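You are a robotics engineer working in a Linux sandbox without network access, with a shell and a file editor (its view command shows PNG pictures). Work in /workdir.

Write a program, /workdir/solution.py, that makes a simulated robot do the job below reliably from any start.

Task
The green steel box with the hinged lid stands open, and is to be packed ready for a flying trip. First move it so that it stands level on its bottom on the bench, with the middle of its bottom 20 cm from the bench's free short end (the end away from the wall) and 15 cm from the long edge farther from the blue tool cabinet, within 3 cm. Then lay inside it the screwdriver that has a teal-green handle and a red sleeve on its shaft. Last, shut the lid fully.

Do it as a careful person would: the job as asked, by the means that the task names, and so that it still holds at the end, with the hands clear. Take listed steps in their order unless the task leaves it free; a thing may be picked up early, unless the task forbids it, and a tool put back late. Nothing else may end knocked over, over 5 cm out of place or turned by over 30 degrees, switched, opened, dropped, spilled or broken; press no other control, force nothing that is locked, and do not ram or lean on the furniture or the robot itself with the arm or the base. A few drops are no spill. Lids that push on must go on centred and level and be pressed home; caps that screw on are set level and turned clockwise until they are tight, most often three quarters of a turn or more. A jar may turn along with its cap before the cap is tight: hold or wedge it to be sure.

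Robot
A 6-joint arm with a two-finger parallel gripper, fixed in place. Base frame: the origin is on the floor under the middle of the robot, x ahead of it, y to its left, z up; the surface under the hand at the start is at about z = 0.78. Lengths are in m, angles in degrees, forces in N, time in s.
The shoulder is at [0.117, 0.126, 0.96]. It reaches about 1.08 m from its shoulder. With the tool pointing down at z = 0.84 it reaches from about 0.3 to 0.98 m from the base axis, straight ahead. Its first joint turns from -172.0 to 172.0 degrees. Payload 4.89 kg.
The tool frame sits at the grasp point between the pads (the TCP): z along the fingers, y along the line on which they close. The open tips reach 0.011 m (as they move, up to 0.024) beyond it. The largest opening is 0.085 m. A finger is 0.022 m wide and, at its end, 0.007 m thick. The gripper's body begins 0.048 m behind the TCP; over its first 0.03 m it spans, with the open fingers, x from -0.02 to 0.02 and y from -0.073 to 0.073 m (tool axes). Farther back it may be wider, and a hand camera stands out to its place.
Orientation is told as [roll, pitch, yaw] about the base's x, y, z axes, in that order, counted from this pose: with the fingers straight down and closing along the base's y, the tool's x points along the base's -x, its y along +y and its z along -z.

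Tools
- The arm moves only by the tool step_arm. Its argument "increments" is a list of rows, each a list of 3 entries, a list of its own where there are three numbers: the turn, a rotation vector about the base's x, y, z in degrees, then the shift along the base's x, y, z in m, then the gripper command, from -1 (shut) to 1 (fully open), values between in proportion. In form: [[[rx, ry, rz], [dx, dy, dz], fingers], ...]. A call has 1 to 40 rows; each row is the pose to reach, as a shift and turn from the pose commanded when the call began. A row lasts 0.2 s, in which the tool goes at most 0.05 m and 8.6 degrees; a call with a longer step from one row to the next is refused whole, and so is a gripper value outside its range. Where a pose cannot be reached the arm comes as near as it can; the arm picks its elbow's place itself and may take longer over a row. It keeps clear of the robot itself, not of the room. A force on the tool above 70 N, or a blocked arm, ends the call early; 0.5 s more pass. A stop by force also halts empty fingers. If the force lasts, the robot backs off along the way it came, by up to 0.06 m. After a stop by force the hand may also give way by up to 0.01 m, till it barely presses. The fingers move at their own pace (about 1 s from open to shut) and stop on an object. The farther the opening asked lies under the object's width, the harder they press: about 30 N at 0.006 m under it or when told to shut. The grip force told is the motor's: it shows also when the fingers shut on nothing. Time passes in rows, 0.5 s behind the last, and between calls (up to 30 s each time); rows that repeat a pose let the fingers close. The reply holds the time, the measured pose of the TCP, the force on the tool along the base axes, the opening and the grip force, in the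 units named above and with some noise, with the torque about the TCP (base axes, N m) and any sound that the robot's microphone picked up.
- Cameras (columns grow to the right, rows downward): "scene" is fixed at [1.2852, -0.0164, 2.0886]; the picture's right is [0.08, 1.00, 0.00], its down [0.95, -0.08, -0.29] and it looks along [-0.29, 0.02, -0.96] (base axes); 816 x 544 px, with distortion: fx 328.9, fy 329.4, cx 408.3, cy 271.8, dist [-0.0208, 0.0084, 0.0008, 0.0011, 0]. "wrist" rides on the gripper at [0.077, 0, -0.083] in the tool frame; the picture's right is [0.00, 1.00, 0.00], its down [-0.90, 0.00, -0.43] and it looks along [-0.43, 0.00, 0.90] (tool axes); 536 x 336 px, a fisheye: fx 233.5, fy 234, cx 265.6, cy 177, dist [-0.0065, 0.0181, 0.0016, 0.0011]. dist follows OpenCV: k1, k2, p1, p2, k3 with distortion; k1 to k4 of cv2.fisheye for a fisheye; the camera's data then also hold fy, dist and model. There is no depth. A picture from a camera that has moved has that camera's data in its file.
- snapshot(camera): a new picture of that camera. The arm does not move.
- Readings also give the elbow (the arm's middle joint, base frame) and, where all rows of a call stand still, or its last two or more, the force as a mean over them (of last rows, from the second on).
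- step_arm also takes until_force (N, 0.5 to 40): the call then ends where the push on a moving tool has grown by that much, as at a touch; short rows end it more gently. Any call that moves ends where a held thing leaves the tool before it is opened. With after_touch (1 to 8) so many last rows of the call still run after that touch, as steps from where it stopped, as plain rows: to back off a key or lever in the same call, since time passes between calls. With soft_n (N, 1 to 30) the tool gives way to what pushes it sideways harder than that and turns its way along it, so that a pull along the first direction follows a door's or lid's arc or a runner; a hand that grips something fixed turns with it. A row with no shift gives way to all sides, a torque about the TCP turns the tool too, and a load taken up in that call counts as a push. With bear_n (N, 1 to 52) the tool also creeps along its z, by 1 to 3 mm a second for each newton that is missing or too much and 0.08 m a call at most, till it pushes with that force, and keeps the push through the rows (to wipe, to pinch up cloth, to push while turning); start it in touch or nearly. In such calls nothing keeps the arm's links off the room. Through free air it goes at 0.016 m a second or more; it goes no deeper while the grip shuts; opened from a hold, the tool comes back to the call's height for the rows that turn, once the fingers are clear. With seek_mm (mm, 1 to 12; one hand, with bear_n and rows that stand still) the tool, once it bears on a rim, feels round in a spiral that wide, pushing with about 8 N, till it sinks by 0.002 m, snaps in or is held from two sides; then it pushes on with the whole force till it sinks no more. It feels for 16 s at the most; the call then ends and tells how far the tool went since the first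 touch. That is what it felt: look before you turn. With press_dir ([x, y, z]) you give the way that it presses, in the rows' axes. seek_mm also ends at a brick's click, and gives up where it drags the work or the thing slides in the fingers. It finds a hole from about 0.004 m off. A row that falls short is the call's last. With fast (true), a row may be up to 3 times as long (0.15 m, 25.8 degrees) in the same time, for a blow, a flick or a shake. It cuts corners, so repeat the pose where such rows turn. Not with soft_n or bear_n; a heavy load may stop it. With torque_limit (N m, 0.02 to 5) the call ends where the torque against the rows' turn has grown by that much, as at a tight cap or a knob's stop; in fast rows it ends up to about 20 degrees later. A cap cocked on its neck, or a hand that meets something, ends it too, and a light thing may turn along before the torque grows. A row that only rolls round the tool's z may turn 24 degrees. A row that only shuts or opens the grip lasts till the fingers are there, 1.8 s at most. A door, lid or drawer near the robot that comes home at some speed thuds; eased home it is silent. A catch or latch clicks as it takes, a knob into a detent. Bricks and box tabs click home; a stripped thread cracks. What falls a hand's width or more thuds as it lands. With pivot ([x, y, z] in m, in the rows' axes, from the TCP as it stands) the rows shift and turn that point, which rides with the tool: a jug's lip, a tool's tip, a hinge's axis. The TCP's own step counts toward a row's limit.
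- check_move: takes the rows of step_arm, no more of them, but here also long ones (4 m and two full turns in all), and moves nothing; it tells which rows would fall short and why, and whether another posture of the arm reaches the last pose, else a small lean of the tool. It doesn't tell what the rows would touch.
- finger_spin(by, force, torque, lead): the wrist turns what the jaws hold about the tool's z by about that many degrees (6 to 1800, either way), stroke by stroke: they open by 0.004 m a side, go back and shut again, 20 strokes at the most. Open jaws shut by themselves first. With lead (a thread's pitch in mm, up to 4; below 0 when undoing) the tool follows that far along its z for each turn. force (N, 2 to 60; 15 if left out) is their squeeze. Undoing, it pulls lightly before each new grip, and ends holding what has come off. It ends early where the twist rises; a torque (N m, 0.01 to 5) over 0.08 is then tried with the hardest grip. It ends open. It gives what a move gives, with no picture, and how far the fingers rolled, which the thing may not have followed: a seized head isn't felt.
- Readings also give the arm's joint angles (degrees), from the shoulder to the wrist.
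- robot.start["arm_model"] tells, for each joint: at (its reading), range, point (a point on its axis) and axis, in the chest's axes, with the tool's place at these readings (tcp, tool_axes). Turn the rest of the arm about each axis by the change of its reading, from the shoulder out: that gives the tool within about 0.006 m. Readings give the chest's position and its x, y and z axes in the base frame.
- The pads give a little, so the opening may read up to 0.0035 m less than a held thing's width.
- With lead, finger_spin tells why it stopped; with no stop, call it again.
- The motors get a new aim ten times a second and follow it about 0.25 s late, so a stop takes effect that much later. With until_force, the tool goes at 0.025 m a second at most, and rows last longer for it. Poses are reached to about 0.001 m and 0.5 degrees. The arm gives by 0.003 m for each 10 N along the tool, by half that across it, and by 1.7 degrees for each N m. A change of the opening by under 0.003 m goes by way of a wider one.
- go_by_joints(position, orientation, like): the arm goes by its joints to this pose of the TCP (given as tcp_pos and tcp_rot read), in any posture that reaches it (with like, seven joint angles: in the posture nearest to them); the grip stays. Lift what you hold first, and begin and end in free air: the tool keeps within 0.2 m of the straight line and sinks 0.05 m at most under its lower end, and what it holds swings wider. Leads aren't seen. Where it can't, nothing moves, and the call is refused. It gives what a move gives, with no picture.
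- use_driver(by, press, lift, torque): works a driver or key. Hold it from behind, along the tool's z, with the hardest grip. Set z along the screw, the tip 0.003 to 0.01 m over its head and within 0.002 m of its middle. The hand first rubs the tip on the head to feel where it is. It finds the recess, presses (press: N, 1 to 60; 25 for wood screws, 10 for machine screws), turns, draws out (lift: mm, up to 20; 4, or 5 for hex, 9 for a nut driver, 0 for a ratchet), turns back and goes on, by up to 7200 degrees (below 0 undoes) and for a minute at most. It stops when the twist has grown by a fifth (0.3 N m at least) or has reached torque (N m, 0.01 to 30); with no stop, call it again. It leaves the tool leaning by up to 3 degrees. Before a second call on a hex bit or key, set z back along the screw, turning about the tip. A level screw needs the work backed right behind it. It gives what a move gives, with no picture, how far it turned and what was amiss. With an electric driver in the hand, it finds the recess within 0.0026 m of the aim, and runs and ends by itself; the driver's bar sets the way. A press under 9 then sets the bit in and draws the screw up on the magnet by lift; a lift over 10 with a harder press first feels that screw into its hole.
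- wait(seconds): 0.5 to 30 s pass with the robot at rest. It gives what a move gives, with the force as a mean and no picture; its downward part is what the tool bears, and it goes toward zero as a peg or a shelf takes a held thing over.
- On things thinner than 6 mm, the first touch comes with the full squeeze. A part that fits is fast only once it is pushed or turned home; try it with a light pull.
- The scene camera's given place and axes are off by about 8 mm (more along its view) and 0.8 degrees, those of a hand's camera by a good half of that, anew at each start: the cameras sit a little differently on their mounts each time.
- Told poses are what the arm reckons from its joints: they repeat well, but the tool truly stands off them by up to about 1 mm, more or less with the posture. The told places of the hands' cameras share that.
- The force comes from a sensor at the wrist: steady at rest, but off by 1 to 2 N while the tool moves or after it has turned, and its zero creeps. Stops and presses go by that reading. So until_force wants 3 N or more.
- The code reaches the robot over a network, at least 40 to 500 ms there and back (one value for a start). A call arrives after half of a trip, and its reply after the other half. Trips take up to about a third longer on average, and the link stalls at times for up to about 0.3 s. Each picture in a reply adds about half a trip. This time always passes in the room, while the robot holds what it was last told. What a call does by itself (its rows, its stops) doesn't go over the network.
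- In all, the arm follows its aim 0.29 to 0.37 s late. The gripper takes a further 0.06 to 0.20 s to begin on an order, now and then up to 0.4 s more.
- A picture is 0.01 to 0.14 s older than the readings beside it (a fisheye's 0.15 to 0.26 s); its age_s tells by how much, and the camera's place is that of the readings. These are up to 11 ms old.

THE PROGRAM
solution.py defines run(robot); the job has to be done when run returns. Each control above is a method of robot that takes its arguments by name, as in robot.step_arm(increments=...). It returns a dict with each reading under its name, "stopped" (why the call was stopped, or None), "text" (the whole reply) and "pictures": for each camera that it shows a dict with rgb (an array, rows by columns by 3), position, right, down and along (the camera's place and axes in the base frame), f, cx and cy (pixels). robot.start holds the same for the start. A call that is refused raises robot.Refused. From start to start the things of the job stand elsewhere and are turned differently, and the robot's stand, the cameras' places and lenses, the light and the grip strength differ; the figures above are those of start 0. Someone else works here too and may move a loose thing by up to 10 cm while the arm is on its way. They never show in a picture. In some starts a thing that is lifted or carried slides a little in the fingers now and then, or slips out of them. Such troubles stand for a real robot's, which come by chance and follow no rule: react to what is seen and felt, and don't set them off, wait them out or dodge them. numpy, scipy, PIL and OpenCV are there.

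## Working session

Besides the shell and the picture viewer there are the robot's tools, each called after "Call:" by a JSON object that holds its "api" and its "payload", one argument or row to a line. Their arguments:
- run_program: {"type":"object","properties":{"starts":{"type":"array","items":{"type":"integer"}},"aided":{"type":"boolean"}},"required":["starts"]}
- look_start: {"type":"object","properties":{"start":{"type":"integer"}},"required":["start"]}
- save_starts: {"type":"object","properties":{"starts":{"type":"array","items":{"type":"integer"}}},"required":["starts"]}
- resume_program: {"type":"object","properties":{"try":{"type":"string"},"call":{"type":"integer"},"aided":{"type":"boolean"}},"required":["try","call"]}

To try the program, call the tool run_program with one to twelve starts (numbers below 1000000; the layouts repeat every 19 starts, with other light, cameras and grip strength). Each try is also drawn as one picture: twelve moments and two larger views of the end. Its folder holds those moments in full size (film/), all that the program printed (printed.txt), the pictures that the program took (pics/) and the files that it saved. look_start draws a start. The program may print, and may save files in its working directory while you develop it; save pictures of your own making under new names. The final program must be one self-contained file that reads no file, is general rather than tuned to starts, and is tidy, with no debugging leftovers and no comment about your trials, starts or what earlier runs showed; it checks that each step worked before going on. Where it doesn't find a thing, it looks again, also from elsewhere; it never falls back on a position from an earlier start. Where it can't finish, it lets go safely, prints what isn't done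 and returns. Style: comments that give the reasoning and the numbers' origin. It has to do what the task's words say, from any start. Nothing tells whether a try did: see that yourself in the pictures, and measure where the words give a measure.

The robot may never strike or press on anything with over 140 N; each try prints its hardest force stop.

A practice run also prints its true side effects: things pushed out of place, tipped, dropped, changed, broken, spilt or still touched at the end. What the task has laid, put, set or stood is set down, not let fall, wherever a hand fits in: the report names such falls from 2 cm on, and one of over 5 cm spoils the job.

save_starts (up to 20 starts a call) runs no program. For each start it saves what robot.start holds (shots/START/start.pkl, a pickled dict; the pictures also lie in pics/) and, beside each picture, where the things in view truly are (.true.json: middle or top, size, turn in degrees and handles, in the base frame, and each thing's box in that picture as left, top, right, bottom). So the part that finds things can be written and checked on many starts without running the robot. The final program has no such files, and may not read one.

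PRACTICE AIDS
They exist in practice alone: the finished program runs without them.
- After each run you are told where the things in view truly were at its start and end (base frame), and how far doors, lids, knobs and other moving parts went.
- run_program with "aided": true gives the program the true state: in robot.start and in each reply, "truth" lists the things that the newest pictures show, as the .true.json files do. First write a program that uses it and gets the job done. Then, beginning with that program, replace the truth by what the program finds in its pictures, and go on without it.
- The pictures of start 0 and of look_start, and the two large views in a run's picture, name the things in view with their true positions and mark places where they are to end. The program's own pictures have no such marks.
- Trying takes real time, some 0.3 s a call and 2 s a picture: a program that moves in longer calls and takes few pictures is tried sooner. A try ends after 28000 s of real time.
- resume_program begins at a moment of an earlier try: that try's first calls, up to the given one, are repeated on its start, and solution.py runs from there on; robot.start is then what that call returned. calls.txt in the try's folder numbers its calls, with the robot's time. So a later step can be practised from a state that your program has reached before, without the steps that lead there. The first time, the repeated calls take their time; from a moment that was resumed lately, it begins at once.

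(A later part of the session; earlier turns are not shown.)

```bash
cd /workdir && sed -n 800,1300p main.py; cat dev_tail.py
```

```text
        grip_z = RIM_Z - 0.015
        for z in (RIM_Z + 0.045, grip_z):
            if not arm.feel(wall(self.box, self.box.yaw, z), (0, 0, self.box.yaw + 90)):
                raise Retry("the hand met something on its way to the box's wall")
            _, self.box = self.check_box()
        empty = arm.readings['force'][2]
        arm.fingers(0)
        self.let_go = lambda: self.set_box_down(empty)
        # 2 cm clears the bench with the far end sagging, and is no fall to speak of.
        carry_z = grip_z + 0.02
        arm.go(at_z(arm.position, carry_z), step=0.005)
        if empty - arm.settle()['force'][2] < 2:
            raise Retry('the box did not come up with the hand')
        # Across into the lane that leads to the goal, along it, and round about its own middle.
        yaw, last_yaw = (within_wrist(box.yaw + 90, box) - 90 for box in (self.box, self.goal))
        lane = at_z(self.goal, 0) + (at_z(self.box, 0) - at_z(self.goal, 0)) @ self.bench.along * self.bench.along
        for middle in (lane, self.goal):
            arm.go(wall(middle, yaw, carry_z), step=0.015)
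        turn = np.linspace(yaw, last_yaw, math.ceil(abs(last_yaw - yaw) / 5) + 2)[1:]
        if not arm.follow([(wall(self.goal, yaw, carry_z), (0, 0, yaw + 90)) for yaw in turn]):
            raise Retry('the box did not turn with the hand')
        self.free_hand()
        self.box, self.box_spot = self.goal._replace(lid=self.box.lid), at_z(self.goal, RIM_Z)

    def pull_box(self, side):
        """Draws a box that is out of reach nearer: leaning, shut fingers hook its near wall."""
        arm, box = self.arm, self.box
        inward = -side * heading(box.yaw)
        hook = at_z(box, 0) - (BOX_HALF[0] - 0.036) * inward
        arm.go(at_z(hook - 0.03 * inward, TRAVEL_Z), (0, -30, bearing(inward)), 0)
        self.let_go = self.unhook
        for z in (RIM_Z + 0.065, RIM_Z - 0.007):
            if not arm.feel(at_z(hook, z)):
                raise Retry('the hand met something on its way into the box')
            if z > RIM_Z:
                self.check_box()
        # Towards the goal, which also draws it away from the bench's edge. Sliding takes under
        # 10 N; much more means that it has caught on something.
        pull = 0.14 * heading(bearing(at_z(self.goal, 0) - at_z(box, 0)))
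        if not arm.feel(arm.position + pull, force=20):
            raise Retry('the box would not slide')
        self.box_spot = at_z(box, RIM_Z) + 0.8 * pull

    def unhook(self):
        lean = tool_axes(self.arm.angles)[:, 2]
        self.arm.go(self.arm.position + 0.02 * at_z(lean, 0))
        self.arm.rise()

    # ---- packing the screwdriver ----

    def draw_back(self):
        """Takes the hand back along its fingers, to over the height of the box's rim."""
        arm = self.arm
        lean = tool_axes(arm.angles)[:, 2]
        arm.go(arm.position + lean * max(RIM_Z + 0.07 - arm.position[2], 0) / lean[2], step=0.03)

    def leave_driver(self):
        """Opens just enough to clear the screwdriver, not so far as to push its neighbours."""
        self.arm.fingers(self.arm.opening + 0.010)
        self.draw_back()

    def grip_driver(self, grip):
        """Comes down and grips the screwdriver. Tells whether that worked."""
        arm = self.arm
        width, least = (0.022, 0.015) if grip.at == HANDLE_GRIP else (0.0035, 0.001)
        # Upright, tips that pass the axis by 9 mm stay 2 mm over the bench. Leaning, the lower
        # finger comes down to it at 4 mm, and only if it is opened less.
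        depth, opening = (0.004, width + 0.010) if grip.lean else (0.009, width + 0.015)

        def pose(back):
            angles = (grip.lean, 0, self.driver.yaw)
            axis = self.driver.middle + grip.at * heading(self.driver.yaw)
            return axis - (TIP_REACH - depth + back) * tool_axes(angles)[:, 2], angles

        position, angles = pose(0.10)
        arm.go(at_z(position, arm.position[2]), angles, opening)
        self.let_go = self.draw_back
        for back, step in ((0.045, 0.005), (0.0, 0.003)):
            if back and grip.lean:
                arm.feel(position)
            arm.feel(*pose(back), step=step)
            short = arm.position[2] - pose(back)[0][2]
            before, seen = self.driver, find_driver(self.look(), self.driver.middle, 0.12)
            # At the grip itself the fingers may hide it, or put it in the dark.
            self.driver = seen or before
            if ((back and not seen) or apart(self.driver.middle, before.middle) > 0.008
                    or abs(wrap(self.driver.yaw - before.yaw)) > 6):
                print('The screwdriver is no longer where it was.')
                return False
            if short > depth / 2:
                print('The hand came down on something beside the screwdriver.')
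                self.felt += [arm.position + side * (opening / 2 + 0.006) * heading(before.yaw + 90)
                              for side in (-1, 1)]
                return False
        arm.fingers(0)
        self.let_go = self.leave_driver
        if least < arm.settle()['opening'] < width + 0.006:
            return True
        print('The fingers did not close on the screwdriver.')
        return False

    def pick_driver(self):
        """Grips the screwdriver for carrying, and returns that grip.

        Held by the handle it stays level. Where its neighbours leave no room for fingers there,
        it is first drawn out by its shaft, and only if that can't be done carried by the shaft.
        """
        arm, slides = self.arm, 0
        for _ in range(8):
            view = self.look_at_driver()
            room = Surroundings(view, self.driver, self.bench, self.box, self.felt)
            grip, shift = Grip(HANDLE_GRIP, 0), None
            # Up to 60 mm2 is the blur of outlines; up to twice that a finger only brushes a thing.
            if room.beside_handle() > 60:
                slide, overlap = room.best_slide()
                if room.beside_handle() > 120:
                    grip = room.shaft_grip()
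                if grip.lean or (slides < 3 and overlap < min(120, room.beside_handle() - 40)):
                    grip, shift = room.shaft_grip(), slide
            if self.grip_driver(grip):
                if shift is None and not grip.lean:
                    return grip
                if shift is not None:
                    slides += 1
                    start = arm.position
                    arm.feel(start + shift, force=8)
                    self.driver = self.driver._replace(middle=self.driver.middle + arm.position - start)
            self.free_hand()
        raise GiveUp('the screwdriver could not be picked up')

    def lay_down(self, floor):
        """Lowers the held screwdriver until something bears it. Tells whether that is the floor."""
        arm, lying = self.arm, floor + TIP_REACH + 0.002
        if arm.position[2] > lying + 0.015:
            arm.feel(at_z(arm.position, lying + 0.015))
        for _ in range(2):
            arm.feel(at_z(arm.position, lying - 0.005), force=4, step=0.002)
            if arm.position[2] < lying + 0.008:
                return True
        return False

    def pack_driver(self):
        """Carries the screwdriver to the box, low over the bench, and lays it on the bottom."""
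        arm = self.arm
        between = (at_z(self.box, 1.12) + at_z(self.driver.middle if self.driver else self.box, 1.12)) / 2
        arm.go(between + vec(0.03, 0, 0), DOWN, WIDE)
        overview = self.look()
        lay = self.driver = self.spot_driver([overview]) or self.driver
        grip = self.pick_driver()
        held = arm.opening
        # 3 cm clears tools that lie flat. Held by the shaft, the handle hangs up to 4 cm lower.
        droop = 0.0 if grip.at == HANDLE_GRIP else 0.04
        low_z = arm.position[2] + 0.03 + droop
        high_z = RIM_Z + TIP_REACH + 0.012 + droop

        def pose(front, z):
            """Lengthwise in the middle of the box, or that far out over its front wall."""
            yaw = wrap(self.box.yaw, 180)
            return at_z(self.box, z) + grip.at * heading(yaw) - front * heading(self.box.yaw + 90), (0, 0, yaw)

        def check_held():
            if arm.settle()['opening'] < held / 2:
                raise Retry('the screwdriver slipped out of the fingers')

        def put_down():
            """Outside the box, so that the box can be seen to first."""
            if arm.settle()['opening'] > held / 2:
                if gap_to_box(arm.position, self.box) < 0.03:
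                    arm.rise(high_z)
                    arm.go(*pose(gate, arm.position[2]))
                self.lay_down(BENCH_Z)
                self.driver = Driver(at_z(arm.position, AXIS_Z) - grip.at * heading(arm.angles[2]), arm.angles[2])
            self.leave_driver()

        # It stops short of the box by half the hand's width, for a last look before it goes in.
        gate = BOX_HALF[1] + 0.075
        start, end = (np.r_[(p + (HANDLE_GRIP - grip.at) * heading(a[2]))[:2], within_wrist(a[2], p)]
                      for p, a in ((arm.position, arm.angles), pose(gate, 0)))
        corner = plan_route(overview, lay or self.driver, self.bench, self.box, start, end)
        self.let_go = put_down
        arm.go(at_z(arm.position, low_z), step=0.005)
        check_held()
        if corner is None:
            arm.rise(TRAVEL_Z + droop)
            arm.go(*pose(gate, TRAVEL_Z + droop), step=0.02)
            arm.feel(*pose(gate, low_z))
        else:
            arm.go(at_z(corner, low_z) + (grip.at - HANDLE_GRIP) * heading(corner[2]), step=0.02)
            arm.go(*pose(gate, low_z), step=0.02)
        _, self.box = self.check_box()
        check_held()
        arm.go(*pose(gate, high_z), step=0.025)
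        arm.go(*pose(0, high_z), step=0.03)
        if not self.lay_down(BENCH_Z + SHEET):
            raise Retry("the screwdriver did not reach the box's bottom")
        self.let_go = self.leave_driver

    # ---- swinging the lid ----

    def lid_pose(self, angle, back=0.0):
        """The hand's pose on the lid's handle, or that far back from it.

        It leans 45 degrees from the lid's normal towards the free edge, so that over the whole
        swing it stays within 60 degrees of upright. The bar lies 8 mm inside the fingertips.
        """
        yaw = wrap(self.box.yaw, 180)              # the camera on the robot's side
        angles = ((45 - angle) * (heading(yaw) @ heading(self.box.yaw)), 0, yaw)
        bar = at_z(self.box, BENCH_Z) + turned('z', self.box.yaw) @ (HINGE + lid_axes(angle) @ LID_BAR)
        return bar - (TIP_REACH - 0.0085 + back) * tool_axes(angles)[:, 2], angles

    def leave_lid(self):
        arm = self.arm
        arm.fingers(0.022)
        arm.go(arm.position - 0.07 * tool_axes(arm.angles)[:, 2], step=0.02)
        arm.rise(1.10)

    def swing_lid(self, top_view, target):
        """Takes the lid by its handle and leads it round the hinge, so that it never falls."""
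        arm = self.arm
        position, angles = self.lid_pose(self.box.lid, 0.10)
        arm.go(at_z(position, 1.12), angles, 0.025)
        self.let_go = self.leave_lid
        for back in (0.10, 0.035, 0.0):
            if not arm.feel(*self.lid_pose(self.box.lid, back)):
                raise Retry("the hand met something on its way to the lid's handle")
            view, _ = self.check_box()
            if back:
                # Seen from above and from here at once, hinge and handle are known best.
                self.box = fit_box([top_view, view], [self.box]) or self.box
        arm.fingers(0)
        if not 0.004 < arm.settle()['opening'] < 0.013:    # the bar is 8 mm thick
            raise Retry("the fingers did not close on the lid's handle")
        # The last 5 degrees, 1 cm at the handle, are left to touch.
        near = 5 if target == 0 else target - 5
        count = math.ceil(abs(near - self.box.lid) / 3) + 1
        swung = arm.follow([self.lid_pose(angle) for angle in np.linspace(self.box.lid, near, count + 1)[1:]])
        if not swung or arm.settle()['opening'] < 0.004:
            raise Retry("the lid's handle did not follow the hand")
        if target == 0:
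            home = self.lid_pose(0)[0]
            for force in (4, 8):
                touched = not arm.feel(*self.lid_pose(-4), force=force, step=0.0008)
                self.shut = touched and arm.position[2] < home[2] + 0.005
                if self.shut:
                    break
        self.box = self.box._replace(lid=target)

    # ---- the whole ----

    def free_hand(self):
        action, self.let_go = self.let_go, None
        if action:
            action()

    def next_step(self):
        """Looks at how things stand and does the first step still open. Tells if none is."""
        if self.goal is None:
            self.survey()
        view = self.look_at_box()
        self.placed = apart(self.box, self.goal) < (PLACED_LIMIT if self.placed else PLACING_LIMIT)
        self.shut = self.shut and self.box.lid < 15
        if self.box.lid > 85:
            self.packed = driver_in_box(view, self.box)
        facing = abs(wrap(self.box.yaw - self.goal.yaw)) < 20
        if self.placed and self.packed:
            if self.shut:
                return True
            self.swing_lid(view, 0)
        elif self.box.lid <= 85:
            self.swing_lid(view, LID_OPEN)
        elif not (self.placed and facing):
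            self.move_box()
        else:
            self.pack_driver()
        self.free_hand()
        return False

    def work(self):
        # Three steps and the last look do it; the other rounds are for putting things right.
        for _ in range(20):
            try:
                self.free_hand()
                if self.next_step():
                    return
            except (Retry, self.robot.Refused) as trouble:
                print(f'Looking again: {trouble}.')
        raise GiveUp('too many steps went wrong')

    def stand_clear(self):
        for action in (self.free_hand, self.arm.rise):
            try:
                action()
            except (Retry, self.robot.Refused) as trouble:
                print(f'While letting go: {trouble}.')


def run(robot):
    job = Job(robot)
    try:
        job.work()
        print(f'Done: the box stands {1000 * apart(job.box, job.goal):.0f} mm from its place, '
              'with the screwdriver inside and the lid shut.')
    except GiveUp as reason:
        steps = {'moving the box to its place': job.placed,
                 'laying the screwdriver in it': job.packed, 'shutting the lid': job.shut}
        print(f'Stopped, as {reason}. Not done: {", ".join(s for s in steps if not steps[s])}.')
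    finally:
        job.stand_clear()


# ======== development wrapper ========
import pickle, sys, traceback
_LOG = []
_run = run
class _Spy:
    def __init__(s, robot): s._r = robot; s.start = robot.start; s.Refused = robot.Refused; s.truth = None; s.calls = []
    def __getattr__(s, name):
        f = getattr(s._r, name)
        def g(**k):
            r = f(**k)
            if name == 'snapshot': s.truth = r.get('truth')
            else:
                st = [x.name for x in traceback.extract_stack()[:-1] if x.name not in ('follow', 'line', 'g')][-2:]
                s.calls.append((st, r['time_s'], r['tcp_pos'], r['tcp_rot'], r['force'], r['opening'], (r['stopped'] or '')[:50], [x for x in r['text'].split('\n') if 'heard' in x]))
            return r
        return g
_look = Job.look
def _spy_look(self):
    v = _look(self)
    tag = '/'.join(x.name for x in traceback.extract_stack()[-3:-1])
    _LOG.append(dict(tag=tag, pic=v.picture, truth=self.robot.truth or [], read={k: x for k, x in v.readings.items() if k not in ('pictures', 'truth')},
                     mount=self.mount, gain=self.gain, box=self.box and tuple(self.box), driver=self.driver and tuple(self.driver), goal=self.goal))
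    return v
Job.look = _spy_look
def run(robot):
    spy = _Spy(robot)
    try: _run(spy)
    finally:
        pickle.dump(_LOG, open('log.pkl', 'wb'))
        open('moves.txt', 'w').write('\n'.join(' '.join(map(str, c)) for c in spy.calls) + '\n')
```

```bash
cd /workdir && cat main.py dev_tail.py > solution.py && python3 -c "import ast;ast.parse(open('solution.py').read())" && echo ok
```

```text
ok
```

Call:
{"api": "run_program", "payload": {
  "starts": [0,3],
  "aided": true
}}

```text
start 0: the program crashed; ended at 200 s after 114 calls; force stops 0; side effects: none; picture: runs/012_start0/film.png
truly, at the start (base frame, m): steel battery box middle [0.732, -0.074, 0.817], turned 0.0 degrees; bare bench edge top [1.08, -0.075, 0.78], turned -180.0 degrees; teal screwdriver middle [0.602, 0.462, 0.791], turned 77.0 degrees; steel battery box top [0.732, -0.074, 0.783], turned 0.0 degrees; battery box lid middle [0.732, 0.019, 0.927], turned to 105.0 degrees (shut 0.0, open 105.0)
truly, at the end (base frame, m): steel battery box middle [0.657, -0.046, 0.817], turned 180.0 degrees; bare bench edge top [1.08, -0.075, 0.78], turned -180.0 degrees; battery box lid middle [0.657, -0.044, 0.859], turned to -0.0 degrees (shut 0.0, open 105.0); orange left-turning propeller middle [0.9, 0.126, 0.783], turned -81.0 degrees
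truly, parts that move: battery box lid turns from 0 (shut) to 105 (open) degrees: 105 at the start, -0 to 105 on the way, -0 at the end; roll stick turns from 0 (shut) to 22 (open) degrees: -0 at the start, -0 to -0 on the way, -0 at the end; transmitter model wheel turns from 0 (shut) to 360 (open) degrees: -0 at the start, -0 to -0 on the way, -0 at the end; pitch stick turns from 0 (shut) to 24 (open) degrees: -0.1 at the start, -0.1 to -0.1 on the way, -0.1 at the end; front right motor turns from 0 (shut) to 360 (open) degrees: -0 at the start, -0 to -0 on the way, -0 at the end
Done: the box stands 6 mm from its place, with the screwdriver inside and the lid shut.
Traceback (most recent call last):
  File "solution.py", line 1138, in run
    pickle.dump(_LOG, open('log.pkl', 'wb'))
    ~~~~~~~~~~~^^^^^^^^^^^^^^^^^^^^^^^^^^^^^
_pickle.PicklingError: Can't pickle <class '<run_path>.Box'>: import of module '<run_path>' failed

start 3: the program crashed; ended at 246 s after 125 calls; force stops 0; side effects: none; picture: runs/012_start3/film.png
truly, at the start (base frame, m): steel battery box middle [1.073, -0.061, 0.817], turned 0.0 degrees; bare bench edge top [1.03, -0.075, 0.78], turned 180.0 degrees; teal screwdriver middle [0.552, 0.462, 0.791], turned 77.0 degrees; steel battery box top [1.073, -0.061, 0.783], turned 0.0 degrees; battery box lid middle [1.073, 0.032, 0.927], turned to 105.0 degrees (shut 0.0, open 105.0)
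truly, at the end (base frame, m): steel battery box middle [0.606, -0.042, 0.817], turned -179.0 degrees; bare bench edge top [1.03, -0.075, 0.78], turned 180.0 degrees; battery box lid middle [0.605, -0.04, 0.859], turned to -0.0 degrees (shut 0.0, open 105.0); orange left-turning propeller middle [0.85, 0.126, 0.783], turned -81.0 degrees
truly, parts that move: battery box lid turns from 0 (shut) to 105 (open) degrees: 105 at the start, -0 to 105 on the way, -0 at the end; roll stick turns from 0 (shut) to 22 (open) degrees: -0 at the start, -0 to -0 on the way, -0 at the end; transmitter model wheel turns from 0 (shut) to 360 (open) degrees: -0 at the start, -0 to -0 on the way, -0 at the end; pitch stick turns from 0 (shut) to 24 (open) degrees: -0.1 at the start, -0.1 to -0.1 on the way, -0.1 at the end; transmitter select key slides from 0 (shut) to 1 (open) mm: -0 at the start, -0 to -0 on the way, -0 at the end; beeper switch turns from -16 (shut) to 16 (open) degrees: -16 at the start, -16 to -16 on the way, -16 at the end; front right motor turns from 0 (shut) to 360 (open) degrees: -0 at the start, -0 to -0 on the way, -0 at the end
Looking again: the box is no longer where it was.
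Done: the box stands 8 mm from its place, with the screwdriver inside and the lid shut.
Traceback (most recent call last):
  File "solution.py", line 1138, in run
    pickle.dump(_LOG, open('log.pkl', 'wb'))
    ~~~~~~~~~~~^^^^^^^^^^^^^^^^^^^^^^^^^^^^^
_pickle.PicklingError: Can't pickle <class '<run_path>.Box'>: import of module '<run_path>' failed
```

```bash
cd /workdir && sed -i 's/goal=self.goal))/goal=self.goal and tuple(self.goal)))/' dev_tail.py && cat main.py dev_tail.py > solution.py && cat cmp.py lg.py mont.py; ls runs/012_start3 runs/012_start3/pics | head -70
```

```text
import sys; from lg import *
np.set_printoptions(suppress=True,linewidth=200,precision=1)
for r in sys.argv[1:]:
    print(r); Ls=L(r)
    for i,l in enumerate(Ls):
        n=Ls[min(i+1,len(Ls)-1)]; s=''
        B=th(l,'steel battery box'); D=th(l,'teal screwdriver'); li=th(l,'battery box lid')
        if B: s+=f" B{B['centre']} y{B['yaw']} t{B['tilt']} L{li and li['now']}"
        if B and n['box'] and 'box' in l['tag']: s+=f" e{(np.array(n['box'][:3])-[*B['centre'][:2],B['yaw']])*[1e3,1e3,1]}"
        if D: s+=f" D{D['centre']} y{D['yaw']}"
        if D and n['driver'] and 'driver' in l['tag'] and 'pack' not in l['tag']: s+=f" e{(np.array(n['driver'][0])-D['centre'])[:2]*1e3}"
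        print(' ',i,l['tag'][-26:],l['read']['time_s'],l['read']['tcp_pos'][2],s)
import pickle,numpy as np,cv2
from mont import mont
def L(r): return pickle.load(open(f'runs/{r}/log.pkl','rb'))
def th(l,name,key='centre'):
    for t in l['truth']:
        if t['name']==name and key in t: return t
def bgr(l): return np.ascontiguousarray(l['pic']['rgb'][...,::-1])
def lab(im,s):
    im=im.copy(); cv2.putText(im,s,(4,14),0,0.45,(0,255,255),1); return im
import sys,cv2,numpy as np,os
def mont(files,out,cols=2,scale=1.5):
    ims=[]
    for f in files:
        m=cv2.imread(f) if isinstance(f,str) else f
        m=cv2.resize(m,None,fx=scale,fy=scale,interpolation=cv2.INTER_CUBIC)
        if isinstance(f,str): cv2.putText(m,f.split('/')[1][:12]+' '+os.path.basename(f)[:9],(5,20),0,0.6,(0,255,255),2)
        ims.append(m)
    h=max(m.shape[0] for m in ims); w=max(m.shape[1] for m in ims); rows=(len(ims)+cols-1)//cols
    o=np.zeros((rows*h,cols*w,3),np.uint8)
    for i,m in enumerate(ims): o[i//cols*h:i//cols*h+m.shape[0],i%cols*w:i%cols*w+m.shape[1]]=m
    cv2.imwrite(out,o)
if __name__=='__main__':
    mont(sys.argv[3:],'pics/m.png',int(sys.argv[1]),float(sys.argv[2]))
runs/012_start3:
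calls.txt
film
film.png
log.pkl
pics
printed.txt
solution.py

runs/012_start3/pics:
000_scene.json
000_scene.png
000_wrist.json
000_wrist.png
003_wrist.json
003_wrist.png
007_wrist.json
007_wrist.png
011_wrist.json
011_wrist.png
015_wrist.json
015_wrist.png
018_wrist.json
018_wrist.png
024_wrist.json
024_wrist.png
030_wrist.json
030_wrist.png
033_wrist.json
033_wrist.png
039_wrist.json
039_wrist.png
049_wrist.json
049_wrist.png
054_wrist.json
054_wrist.png
058_wrist.json
058_wrist.png
074_wrist.json
074_wrist.png
077_wrist.json
077_wrist.png
081_wrist.json
081_wrist.png
086_wrist.json
086_wrist.png
089_wrist.json
089_wrist.png
099_wrist.json
099_wrist.png
104_wrist.json
104_wrist.png
107_wrist.json
107_wrist.png
117_wrist.json
117_wrist.png
129_wrist.json
129_wrist.png
134_wrist.json
134_wrist.png
138_wrist.json
138_wrist.png
141_wrist.json
141_wrist.png
154_wrist.json
154_wrist.png
```

View /workdir/runs/012_start3/film.png

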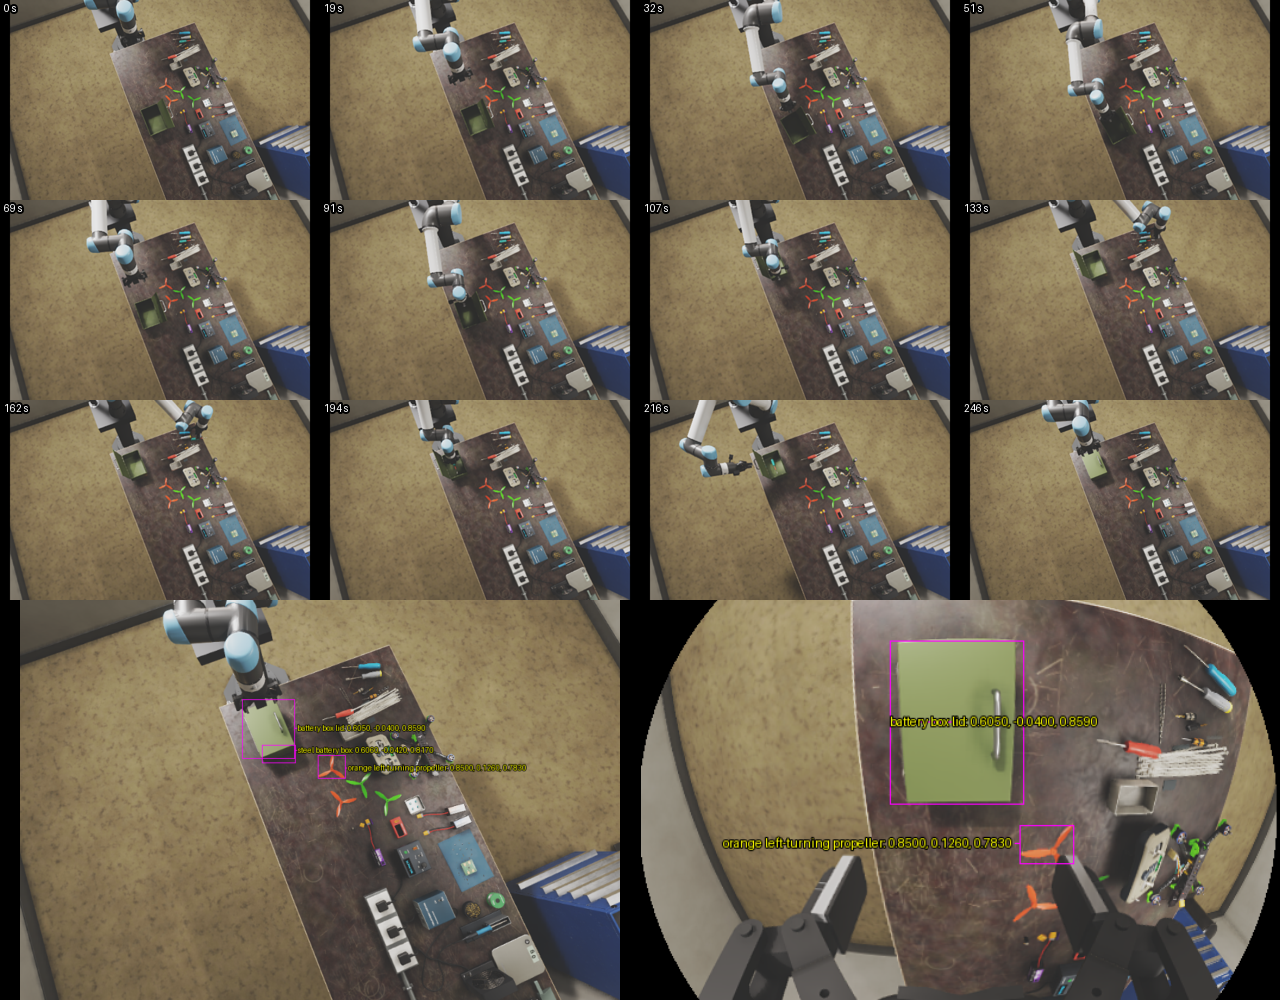

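Call:
{"api": "run_program", "payload": {
  "starts": [2,8,9,10,11,12],
  "aided": true
}}

```text
start 2: the program ran to its end; ended at 181 s after 100 calls; force stops 0; side effects: none; picture: runs/013_start2/film.png
truly, at the start (base frame, m): steel battery box middle [0.778, -0.021, 0.817], turned 0.0 degrees; bare bench edge top [1.03, -0.075, 0.78], turned 180.0 degrees; teal screwdriver middle [0.552, 0.462, 0.791], turned 77.0 degrees; steel battery box top [0.778, -0.021, 0.783], turned 0.0 degrees; battery box lid middle [0.778, 0.072, 0.927], turned to 105.0 degrees (shut 0.0, open 105.0); blue screwdriver middle [0.465, 0.433, 0.792], turned -109.0 degrees; grey nut driver middle [0.512, 0.424, 0.792], turned -102.0 degrees; striped hex driver middle [0.566, 0.381, 0.787], turned -82.0 degrees; black hex driver middle [0.58, 0.419, 0.787], turned 105.0 degrees; steel tweezers middle [0.571, 0.322, 0.782], turned -174.0 degrees; orange precision screwdriver middle [0.61, 0.419, 0.787], turned -92.0 degrees; 200 mm cable tie middle [0.632, 0.407, 0.796], turned 97.0 degrees; grey shrink tube middle [0.627, 0.385, 0.784], turned 102.0 degrees
truly, at the end (base frame, m): steel battery box middle [0.609, -0.044, 0.817], turned -178.0 degrees; bare bench edge top [1.03, -0.075, 0.78], turned 180.0 degrees; battery box lid middle [0.609, -0.042, 0.859], turned to -0.0 degrees (shut 0.0, open 105.0); orange left-turning propeller middle [0.85, 0.125, 0.783], turned -81.0 degrees
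truly, parts that move: battery box lid turns from 0 (shut) to 105 (open) degrees: 105 at the start, -0 to 105 on the way, -0 at the end; roll stick turns from 0 (shut) to 22 (open) degrees: -0 at the start, -0 to -0 on the way, -0 at the end; transmitter model wheel turns from 0 (shut) to 360 (open) degrees: -0 at the start, -0 to -0 on the way, -0 at the end; pitch stick turns from 0 (shut) to 24 (open) degrees: -0.1 at the start, -0.1 to -0.1 on the way, -0.1 at the end; transmitter select key slides from 0 (shut) to 1 (open) mm: -0 at the start, -0 to -0 on the way, -0 at the end; front right motor turns from 0 (shut) to 360 (open) degrees: -0 at the start, -0 to -0 on the way, -0 at the end
Done: the box stands 1 mm from its place, with the screwdriver inside and the lid shut.

start 8: the program ran to its end; ended at 203 s after 116 calls; force stops 0; side effects: none; picture: runs/013_start8/film.png
truly, at the start (base frame, m): steel battery box middle [0.631, -0.129, 0.817], turned 0.0 degrees; bare bench edge top [0.98, -0.075, 0.78], turned -180.0 degrees; teal screwdriver middle [0.502, 0.462, 0.791], turned 77.0 degrees; steel battery box top [0.631, -0.129, 0.783], turned 0.0 degrees; battery box lid middle [0.631, -0.036, 0.927], turned to 105.0 degrees (shut 0.0, open 105.0)
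truly, at the end (base frame, m): steel battery box middle [0.558, -0.044, 0.817], turned -179.0 degrees; bare bench edge top [0.98, -0.075, 0.78], turned -180.0 degrees; battery box lid middle [0.558, -0.042, 0.859], turned to -0.0 degrees (shut 0.0, open 105.0); orange left-turning propeller middle [0.8, 0.126, 0.783], turned -81.0 degrees
truly, parts that move: battery box lid turns from 0 (shut) to 105 (open) degrees: 105 at the start, -0 to 105 on the way, -0 at the end; roll stick turns from 0 (shut) to 22 (open) degrees: -0 at the start, -0 to -0 on the way, -0 at the end; transmitter model wheel turns from 0 (shut) to 360 (open) degrees: -0 at the start, -0 to -0 on the way, -0 at the end; pitch stick turns from 0 (shut) to 24 (open) degrees: -0.1 at the start, -0.1 to -0.1 on the way, -0.1 at the end; transmitter select key slides from 0 (shut) to 1 (open) mm: -0 at the start, -0 to -0 on the way, -0 at the end; transmitter back key slides from 0 (shut) to 1 (open) mm: -0 at the start, -0 to -0 on the way, -0 at the end; transmitter cal key slides from 0 (shut) to 1 (open) mm: -0 at the start, -0 to -0 on the way, -0 at the end; front right motor turns from 0 (shut) to 360 (open) degrees: -0 at the start, -0 to -0 on the way, -0 at the end
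Done: the box stands 6 mm from its place, with the screwdriver inside and the lid shut.

start 9: the program ran to its end; ended at 271 s after 127 calls; force stops 0; side effects: none; picture: runs/013_start9/film.png
truly, at the start (base frame, m): steel battery box middle [1.037, -0.125, 0.817], turned 0.0 degrees; bare bench edge top [1.03, -0.125, 0.78], turned 180.0 degrees; teal screwdriver middle [0.552, 0.412, 0.791], turned 77.0 degrees; steel battery box top [1.037, -0.125, 0.783], turned 0.0 degrees; battery box lid middle [1.037, -0.032, 0.927], turned to 105.0 degrees (shut 0.0, open 105.0); steel tweezers middle [0.571, 0.272, 0.782], turned -174.0 degrees; blue screwdriver middle [0.465, 0.383, 0.792], turned -109.0 degrees; striped hex driver middle [0.566, 0.331, 0.787], turned -82.0 degrees; grey nut driver middle [0.512, 0.374, 0.792], turned -102.0 degrees; black hex driver middle [0.58, 0.369, 0.787], turned 105.0 degrees; red screwdriver middle [0.637, 0.2, 0.792], turned -95.0 degrees; 200 mm cable tie middle [0.632, 0.357, 0.796], turned 97.0 degrees; grey shrink tube middle [0.627, 0.335, 0.784], turned 102.0 degrees; orange precision screwdriver middle [0.61, 0.369, 0.787], turned -92.0 degrees; 250 mm cable tie middle [0.644, 0.356, 0.783], turned 96.0 degrees
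truly, at the end (base frame, m): steel battery box middle [0.607, -0.095, 0.817], turned -179.0 degrees; bare bench edge top [1.03, -0.125, 0.78], turned 180.0 degrees; battery box lid middle [0.607, -0.092, 0.859], turned to -0.0 degrees (shut 0.0, open 105.0); orange left-turning propeller middle [0.85, 0.075, 0.783], turned -81.0 degrees
truly, parts that move: battery box lid turns from 0 (shut) to 105 (open) degrees: 105 at the start, -0 to 105 on the way, -0 at the end; roll stick turns from 0 (shut) to 22 (open) degrees: -0 at the start, -0 to -0 on the way, -0 at the end; transmitter model wheel turns from 0 (shut) to 360 (open) degrees: -0 at the start, -0 to -0 on the way, -0 at the end; pitch stick turns from 0 (shut) to 24 (open) degrees: -0.1 at the start, -0.1 to -0.1 on the way, -0.1 at the end; beeper switch turns from -16 (shut) to 16 (open) degrees: -16 at the start, -16 to -16 on the way, -16 at the end; transmitter select key slides from 0 (shut) to 1 (open) mm: -0 at the start, -0 to -0 on the way, -0 at the end; front right motor turns from 0 (shut) to 360 (open) degrees: -0 at the start, -0 to -0 on the way, -0 at the end
Done: the box stands 8 mm from its place, with the screwdriver inside and the lid shut.

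start 10: the program ran to its end; ended at 240 s after 135 calls; force stops 0; side effects: none; picture: runs/013_start10/film.png
truly, at the start (base frame, m): steel battery box middle [0.969, -0.09, 0.817], turned 0.0 degrees; bare bench edge top [1.03, -0.025, 0.78], turned 180.0 degrees; teal screwdriver middle [0.552, 0.512, 0.791], turned 77.0 degrees; steel battery box top [0.969, -0.09, 0.783], turned 0.0 degrees; battery box lid middle [0.969, 0.003, 0.927], turned to 105.0 degrees (shut 0.0, open 105.0)
truly, at the end (base frame, m): steel battery box middle [0.609, 0.001, 0.817], turned -179.0 degrees; bare bench edge top [1.03, -0.025, 0.78], turned 180.0 degrees; battery box lid middle [0.609, 0.003, 0.859], turned to -0.0 degrees (shut 0.0, open 105.0); orange left-turning propeller middle [0.85, 0.175, 0.783], turned -81.0 degrees
truly, parts that move: battery box lid turns from 0 (shut) to 105 (open) degrees: 105 at the start, -0 to 105 on the way, -0 at the end; transmitter model wheel turns from 0 (shut) to 360 (open) degrees: -0 at the start, -0 to -0 on the way, -0 at the end; roll stick turns from 0 (shut) to 22 (open) degrees: -0 at the start, -0 to -0 on the way, -0 at the end; pitch stick turns from 0 (shut) to 24 (open) degrees: -0.1 at the start, -0.1 to -0.1 on the way, -0.1 at the end; transmitter select key slides from 0 (shut) to 1 (open) mm: -0 at the start, -0 to -0 on the way, -0 at the end; front right motor turns from 0 (shut) to 360 (open) degrees: -0 at the start, -0 to -0 on the way, -0 at the end
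Done: the box stands 4 mm from its place, with the screwdriver inside and the lid shut.

start 11: the program ran to its end; ended at 192 s after 99 calls; force stops 0; side effects: none; picture: runs/013_start11/film.png
truly, at the start (base frame, m): steel battery box middle [0.879, -0.1, 0.817], turned 0.0 degrees; bare bench edge top [1.08, -0.075, 0.78], turned 180.0 degrees; teal screwdriver middle [0.602, 0.462, 0.791], turned 77.0 degrees; steel battery box top [0.879, -0.1, 0.783], turned 0.0 degrees; battery box lid middle [0.879, -0.007, 0.927], turned to 105.0 degrees (shut 0.0, open 105.0)
truly, at the end (base frame, m): steel battery box middle [0.659, -0.036, 0.817], turned -178.0 degrees; bare bench edge top [1.08, -0.075, 0.78], turned 180.0 degrees; battery box lid middle [0.659, -0.034, 0.859], turned to -0.0 degrees (shut 0.0, open 105.0); orange left-turning propeller middle [0.9, 0.126, 0.783], turned -81.0 degrees
truly, parts that move: battery box lid turns from 0 (shut) to 105 (open) degrees: 105 at the start, -0 to 105 on the way, -0 at the end; roll stick turns from 0 (shut) to 22 (open) degrees: -0 at the start, -0 to -0 on the way, -0 at the end; transmitter model wheel turns from 0 (shut) to 360 (open) degrees: -0 at the start, -0 to -0 on the way, -0 at the end; pitch stick turns from 0 (shut) to 24 (open) degrees: -0.1 at the start, -0.1 to -0.1 on the way, -0.1 at the end; front right motor turns from 0 (shut) to 360 (open) degrees: -0 at the start, -0 to -0 on the way, -0 at the end
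Done: the box stands 13 mm from its place, with the screwdriver inside and the lid shut.

start 12: the program ran to its end; ended at 228 s after 113 calls; force stops 0; side effects: none; picture: runs/013_start12/film.png
truly, at the start (base frame, m): steel battery box middle [0.792, -0.138, 0.817], turned 0.0 degrees; bare bench edge top [1.08, -0.075, 0.78], turned 180.0 degrees; teal screwdriver middle [0.602, 0.462, 0.791], turned 77.0 degrees; steel battery box top [0.792, -0.138, 0.783], turned 0.0 degrees; battery box lid middle [0.792, -0.045, 0.927], turned to 105.0 degrees (shut 0.0, open 105.0); red screwdriver middle [0.687, 0.25, 0.792], turned -95.0 degrees; steel tweezers middle [0.621, 0.322, 0.782], turned -174.0 degrees
truly, at the end (base frame, m): steel battery box middle [0.659, -0.044, 0.817], turned -180.0 degrees; bare bench edge top [1.08, -0.075, 0.78], turned 180.0 degrees; battery box lid middle [0.659, -0.042, 0.859], turned to -0.0 degrees (shut 0.0, open 105.0); orange left-turning propeller middle [0.9, 0.125, 0.783], turned -81.0 degrees
truly, parts that move: battery box lid turns from 0 (shut) to 105 (open) degrees: 105 at the start, -0 to 105 on the way, -0 at the end; roll stick turns from 0 (shut) to 22 (open) degrees: -0 at the start, -0 to -0 on the way, -0 at the end; transmitter model wheel turns from 0 (shut) to 360 (open) degrees: -0 at the start, -0 to -0 on the way, -0 at the end; pitch stick turns from 0 (shut) to 24 (open) degrees: -0.1 at the start, -0.1 to -0.1 on the way, -0.1 at the end; transmitter select key slides from 0 (shut) to 1 (open) mm: -0 at the start, -0 to -0 on the way, -0 at the end; front right motor turns from 0 (shut) to 360 (open) degrees: -0 at the start, -0 to -0 on the way, -0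 at the end
Done: the box stands 6 mm from its place, with the screwdriver inside and the lid shut.
```

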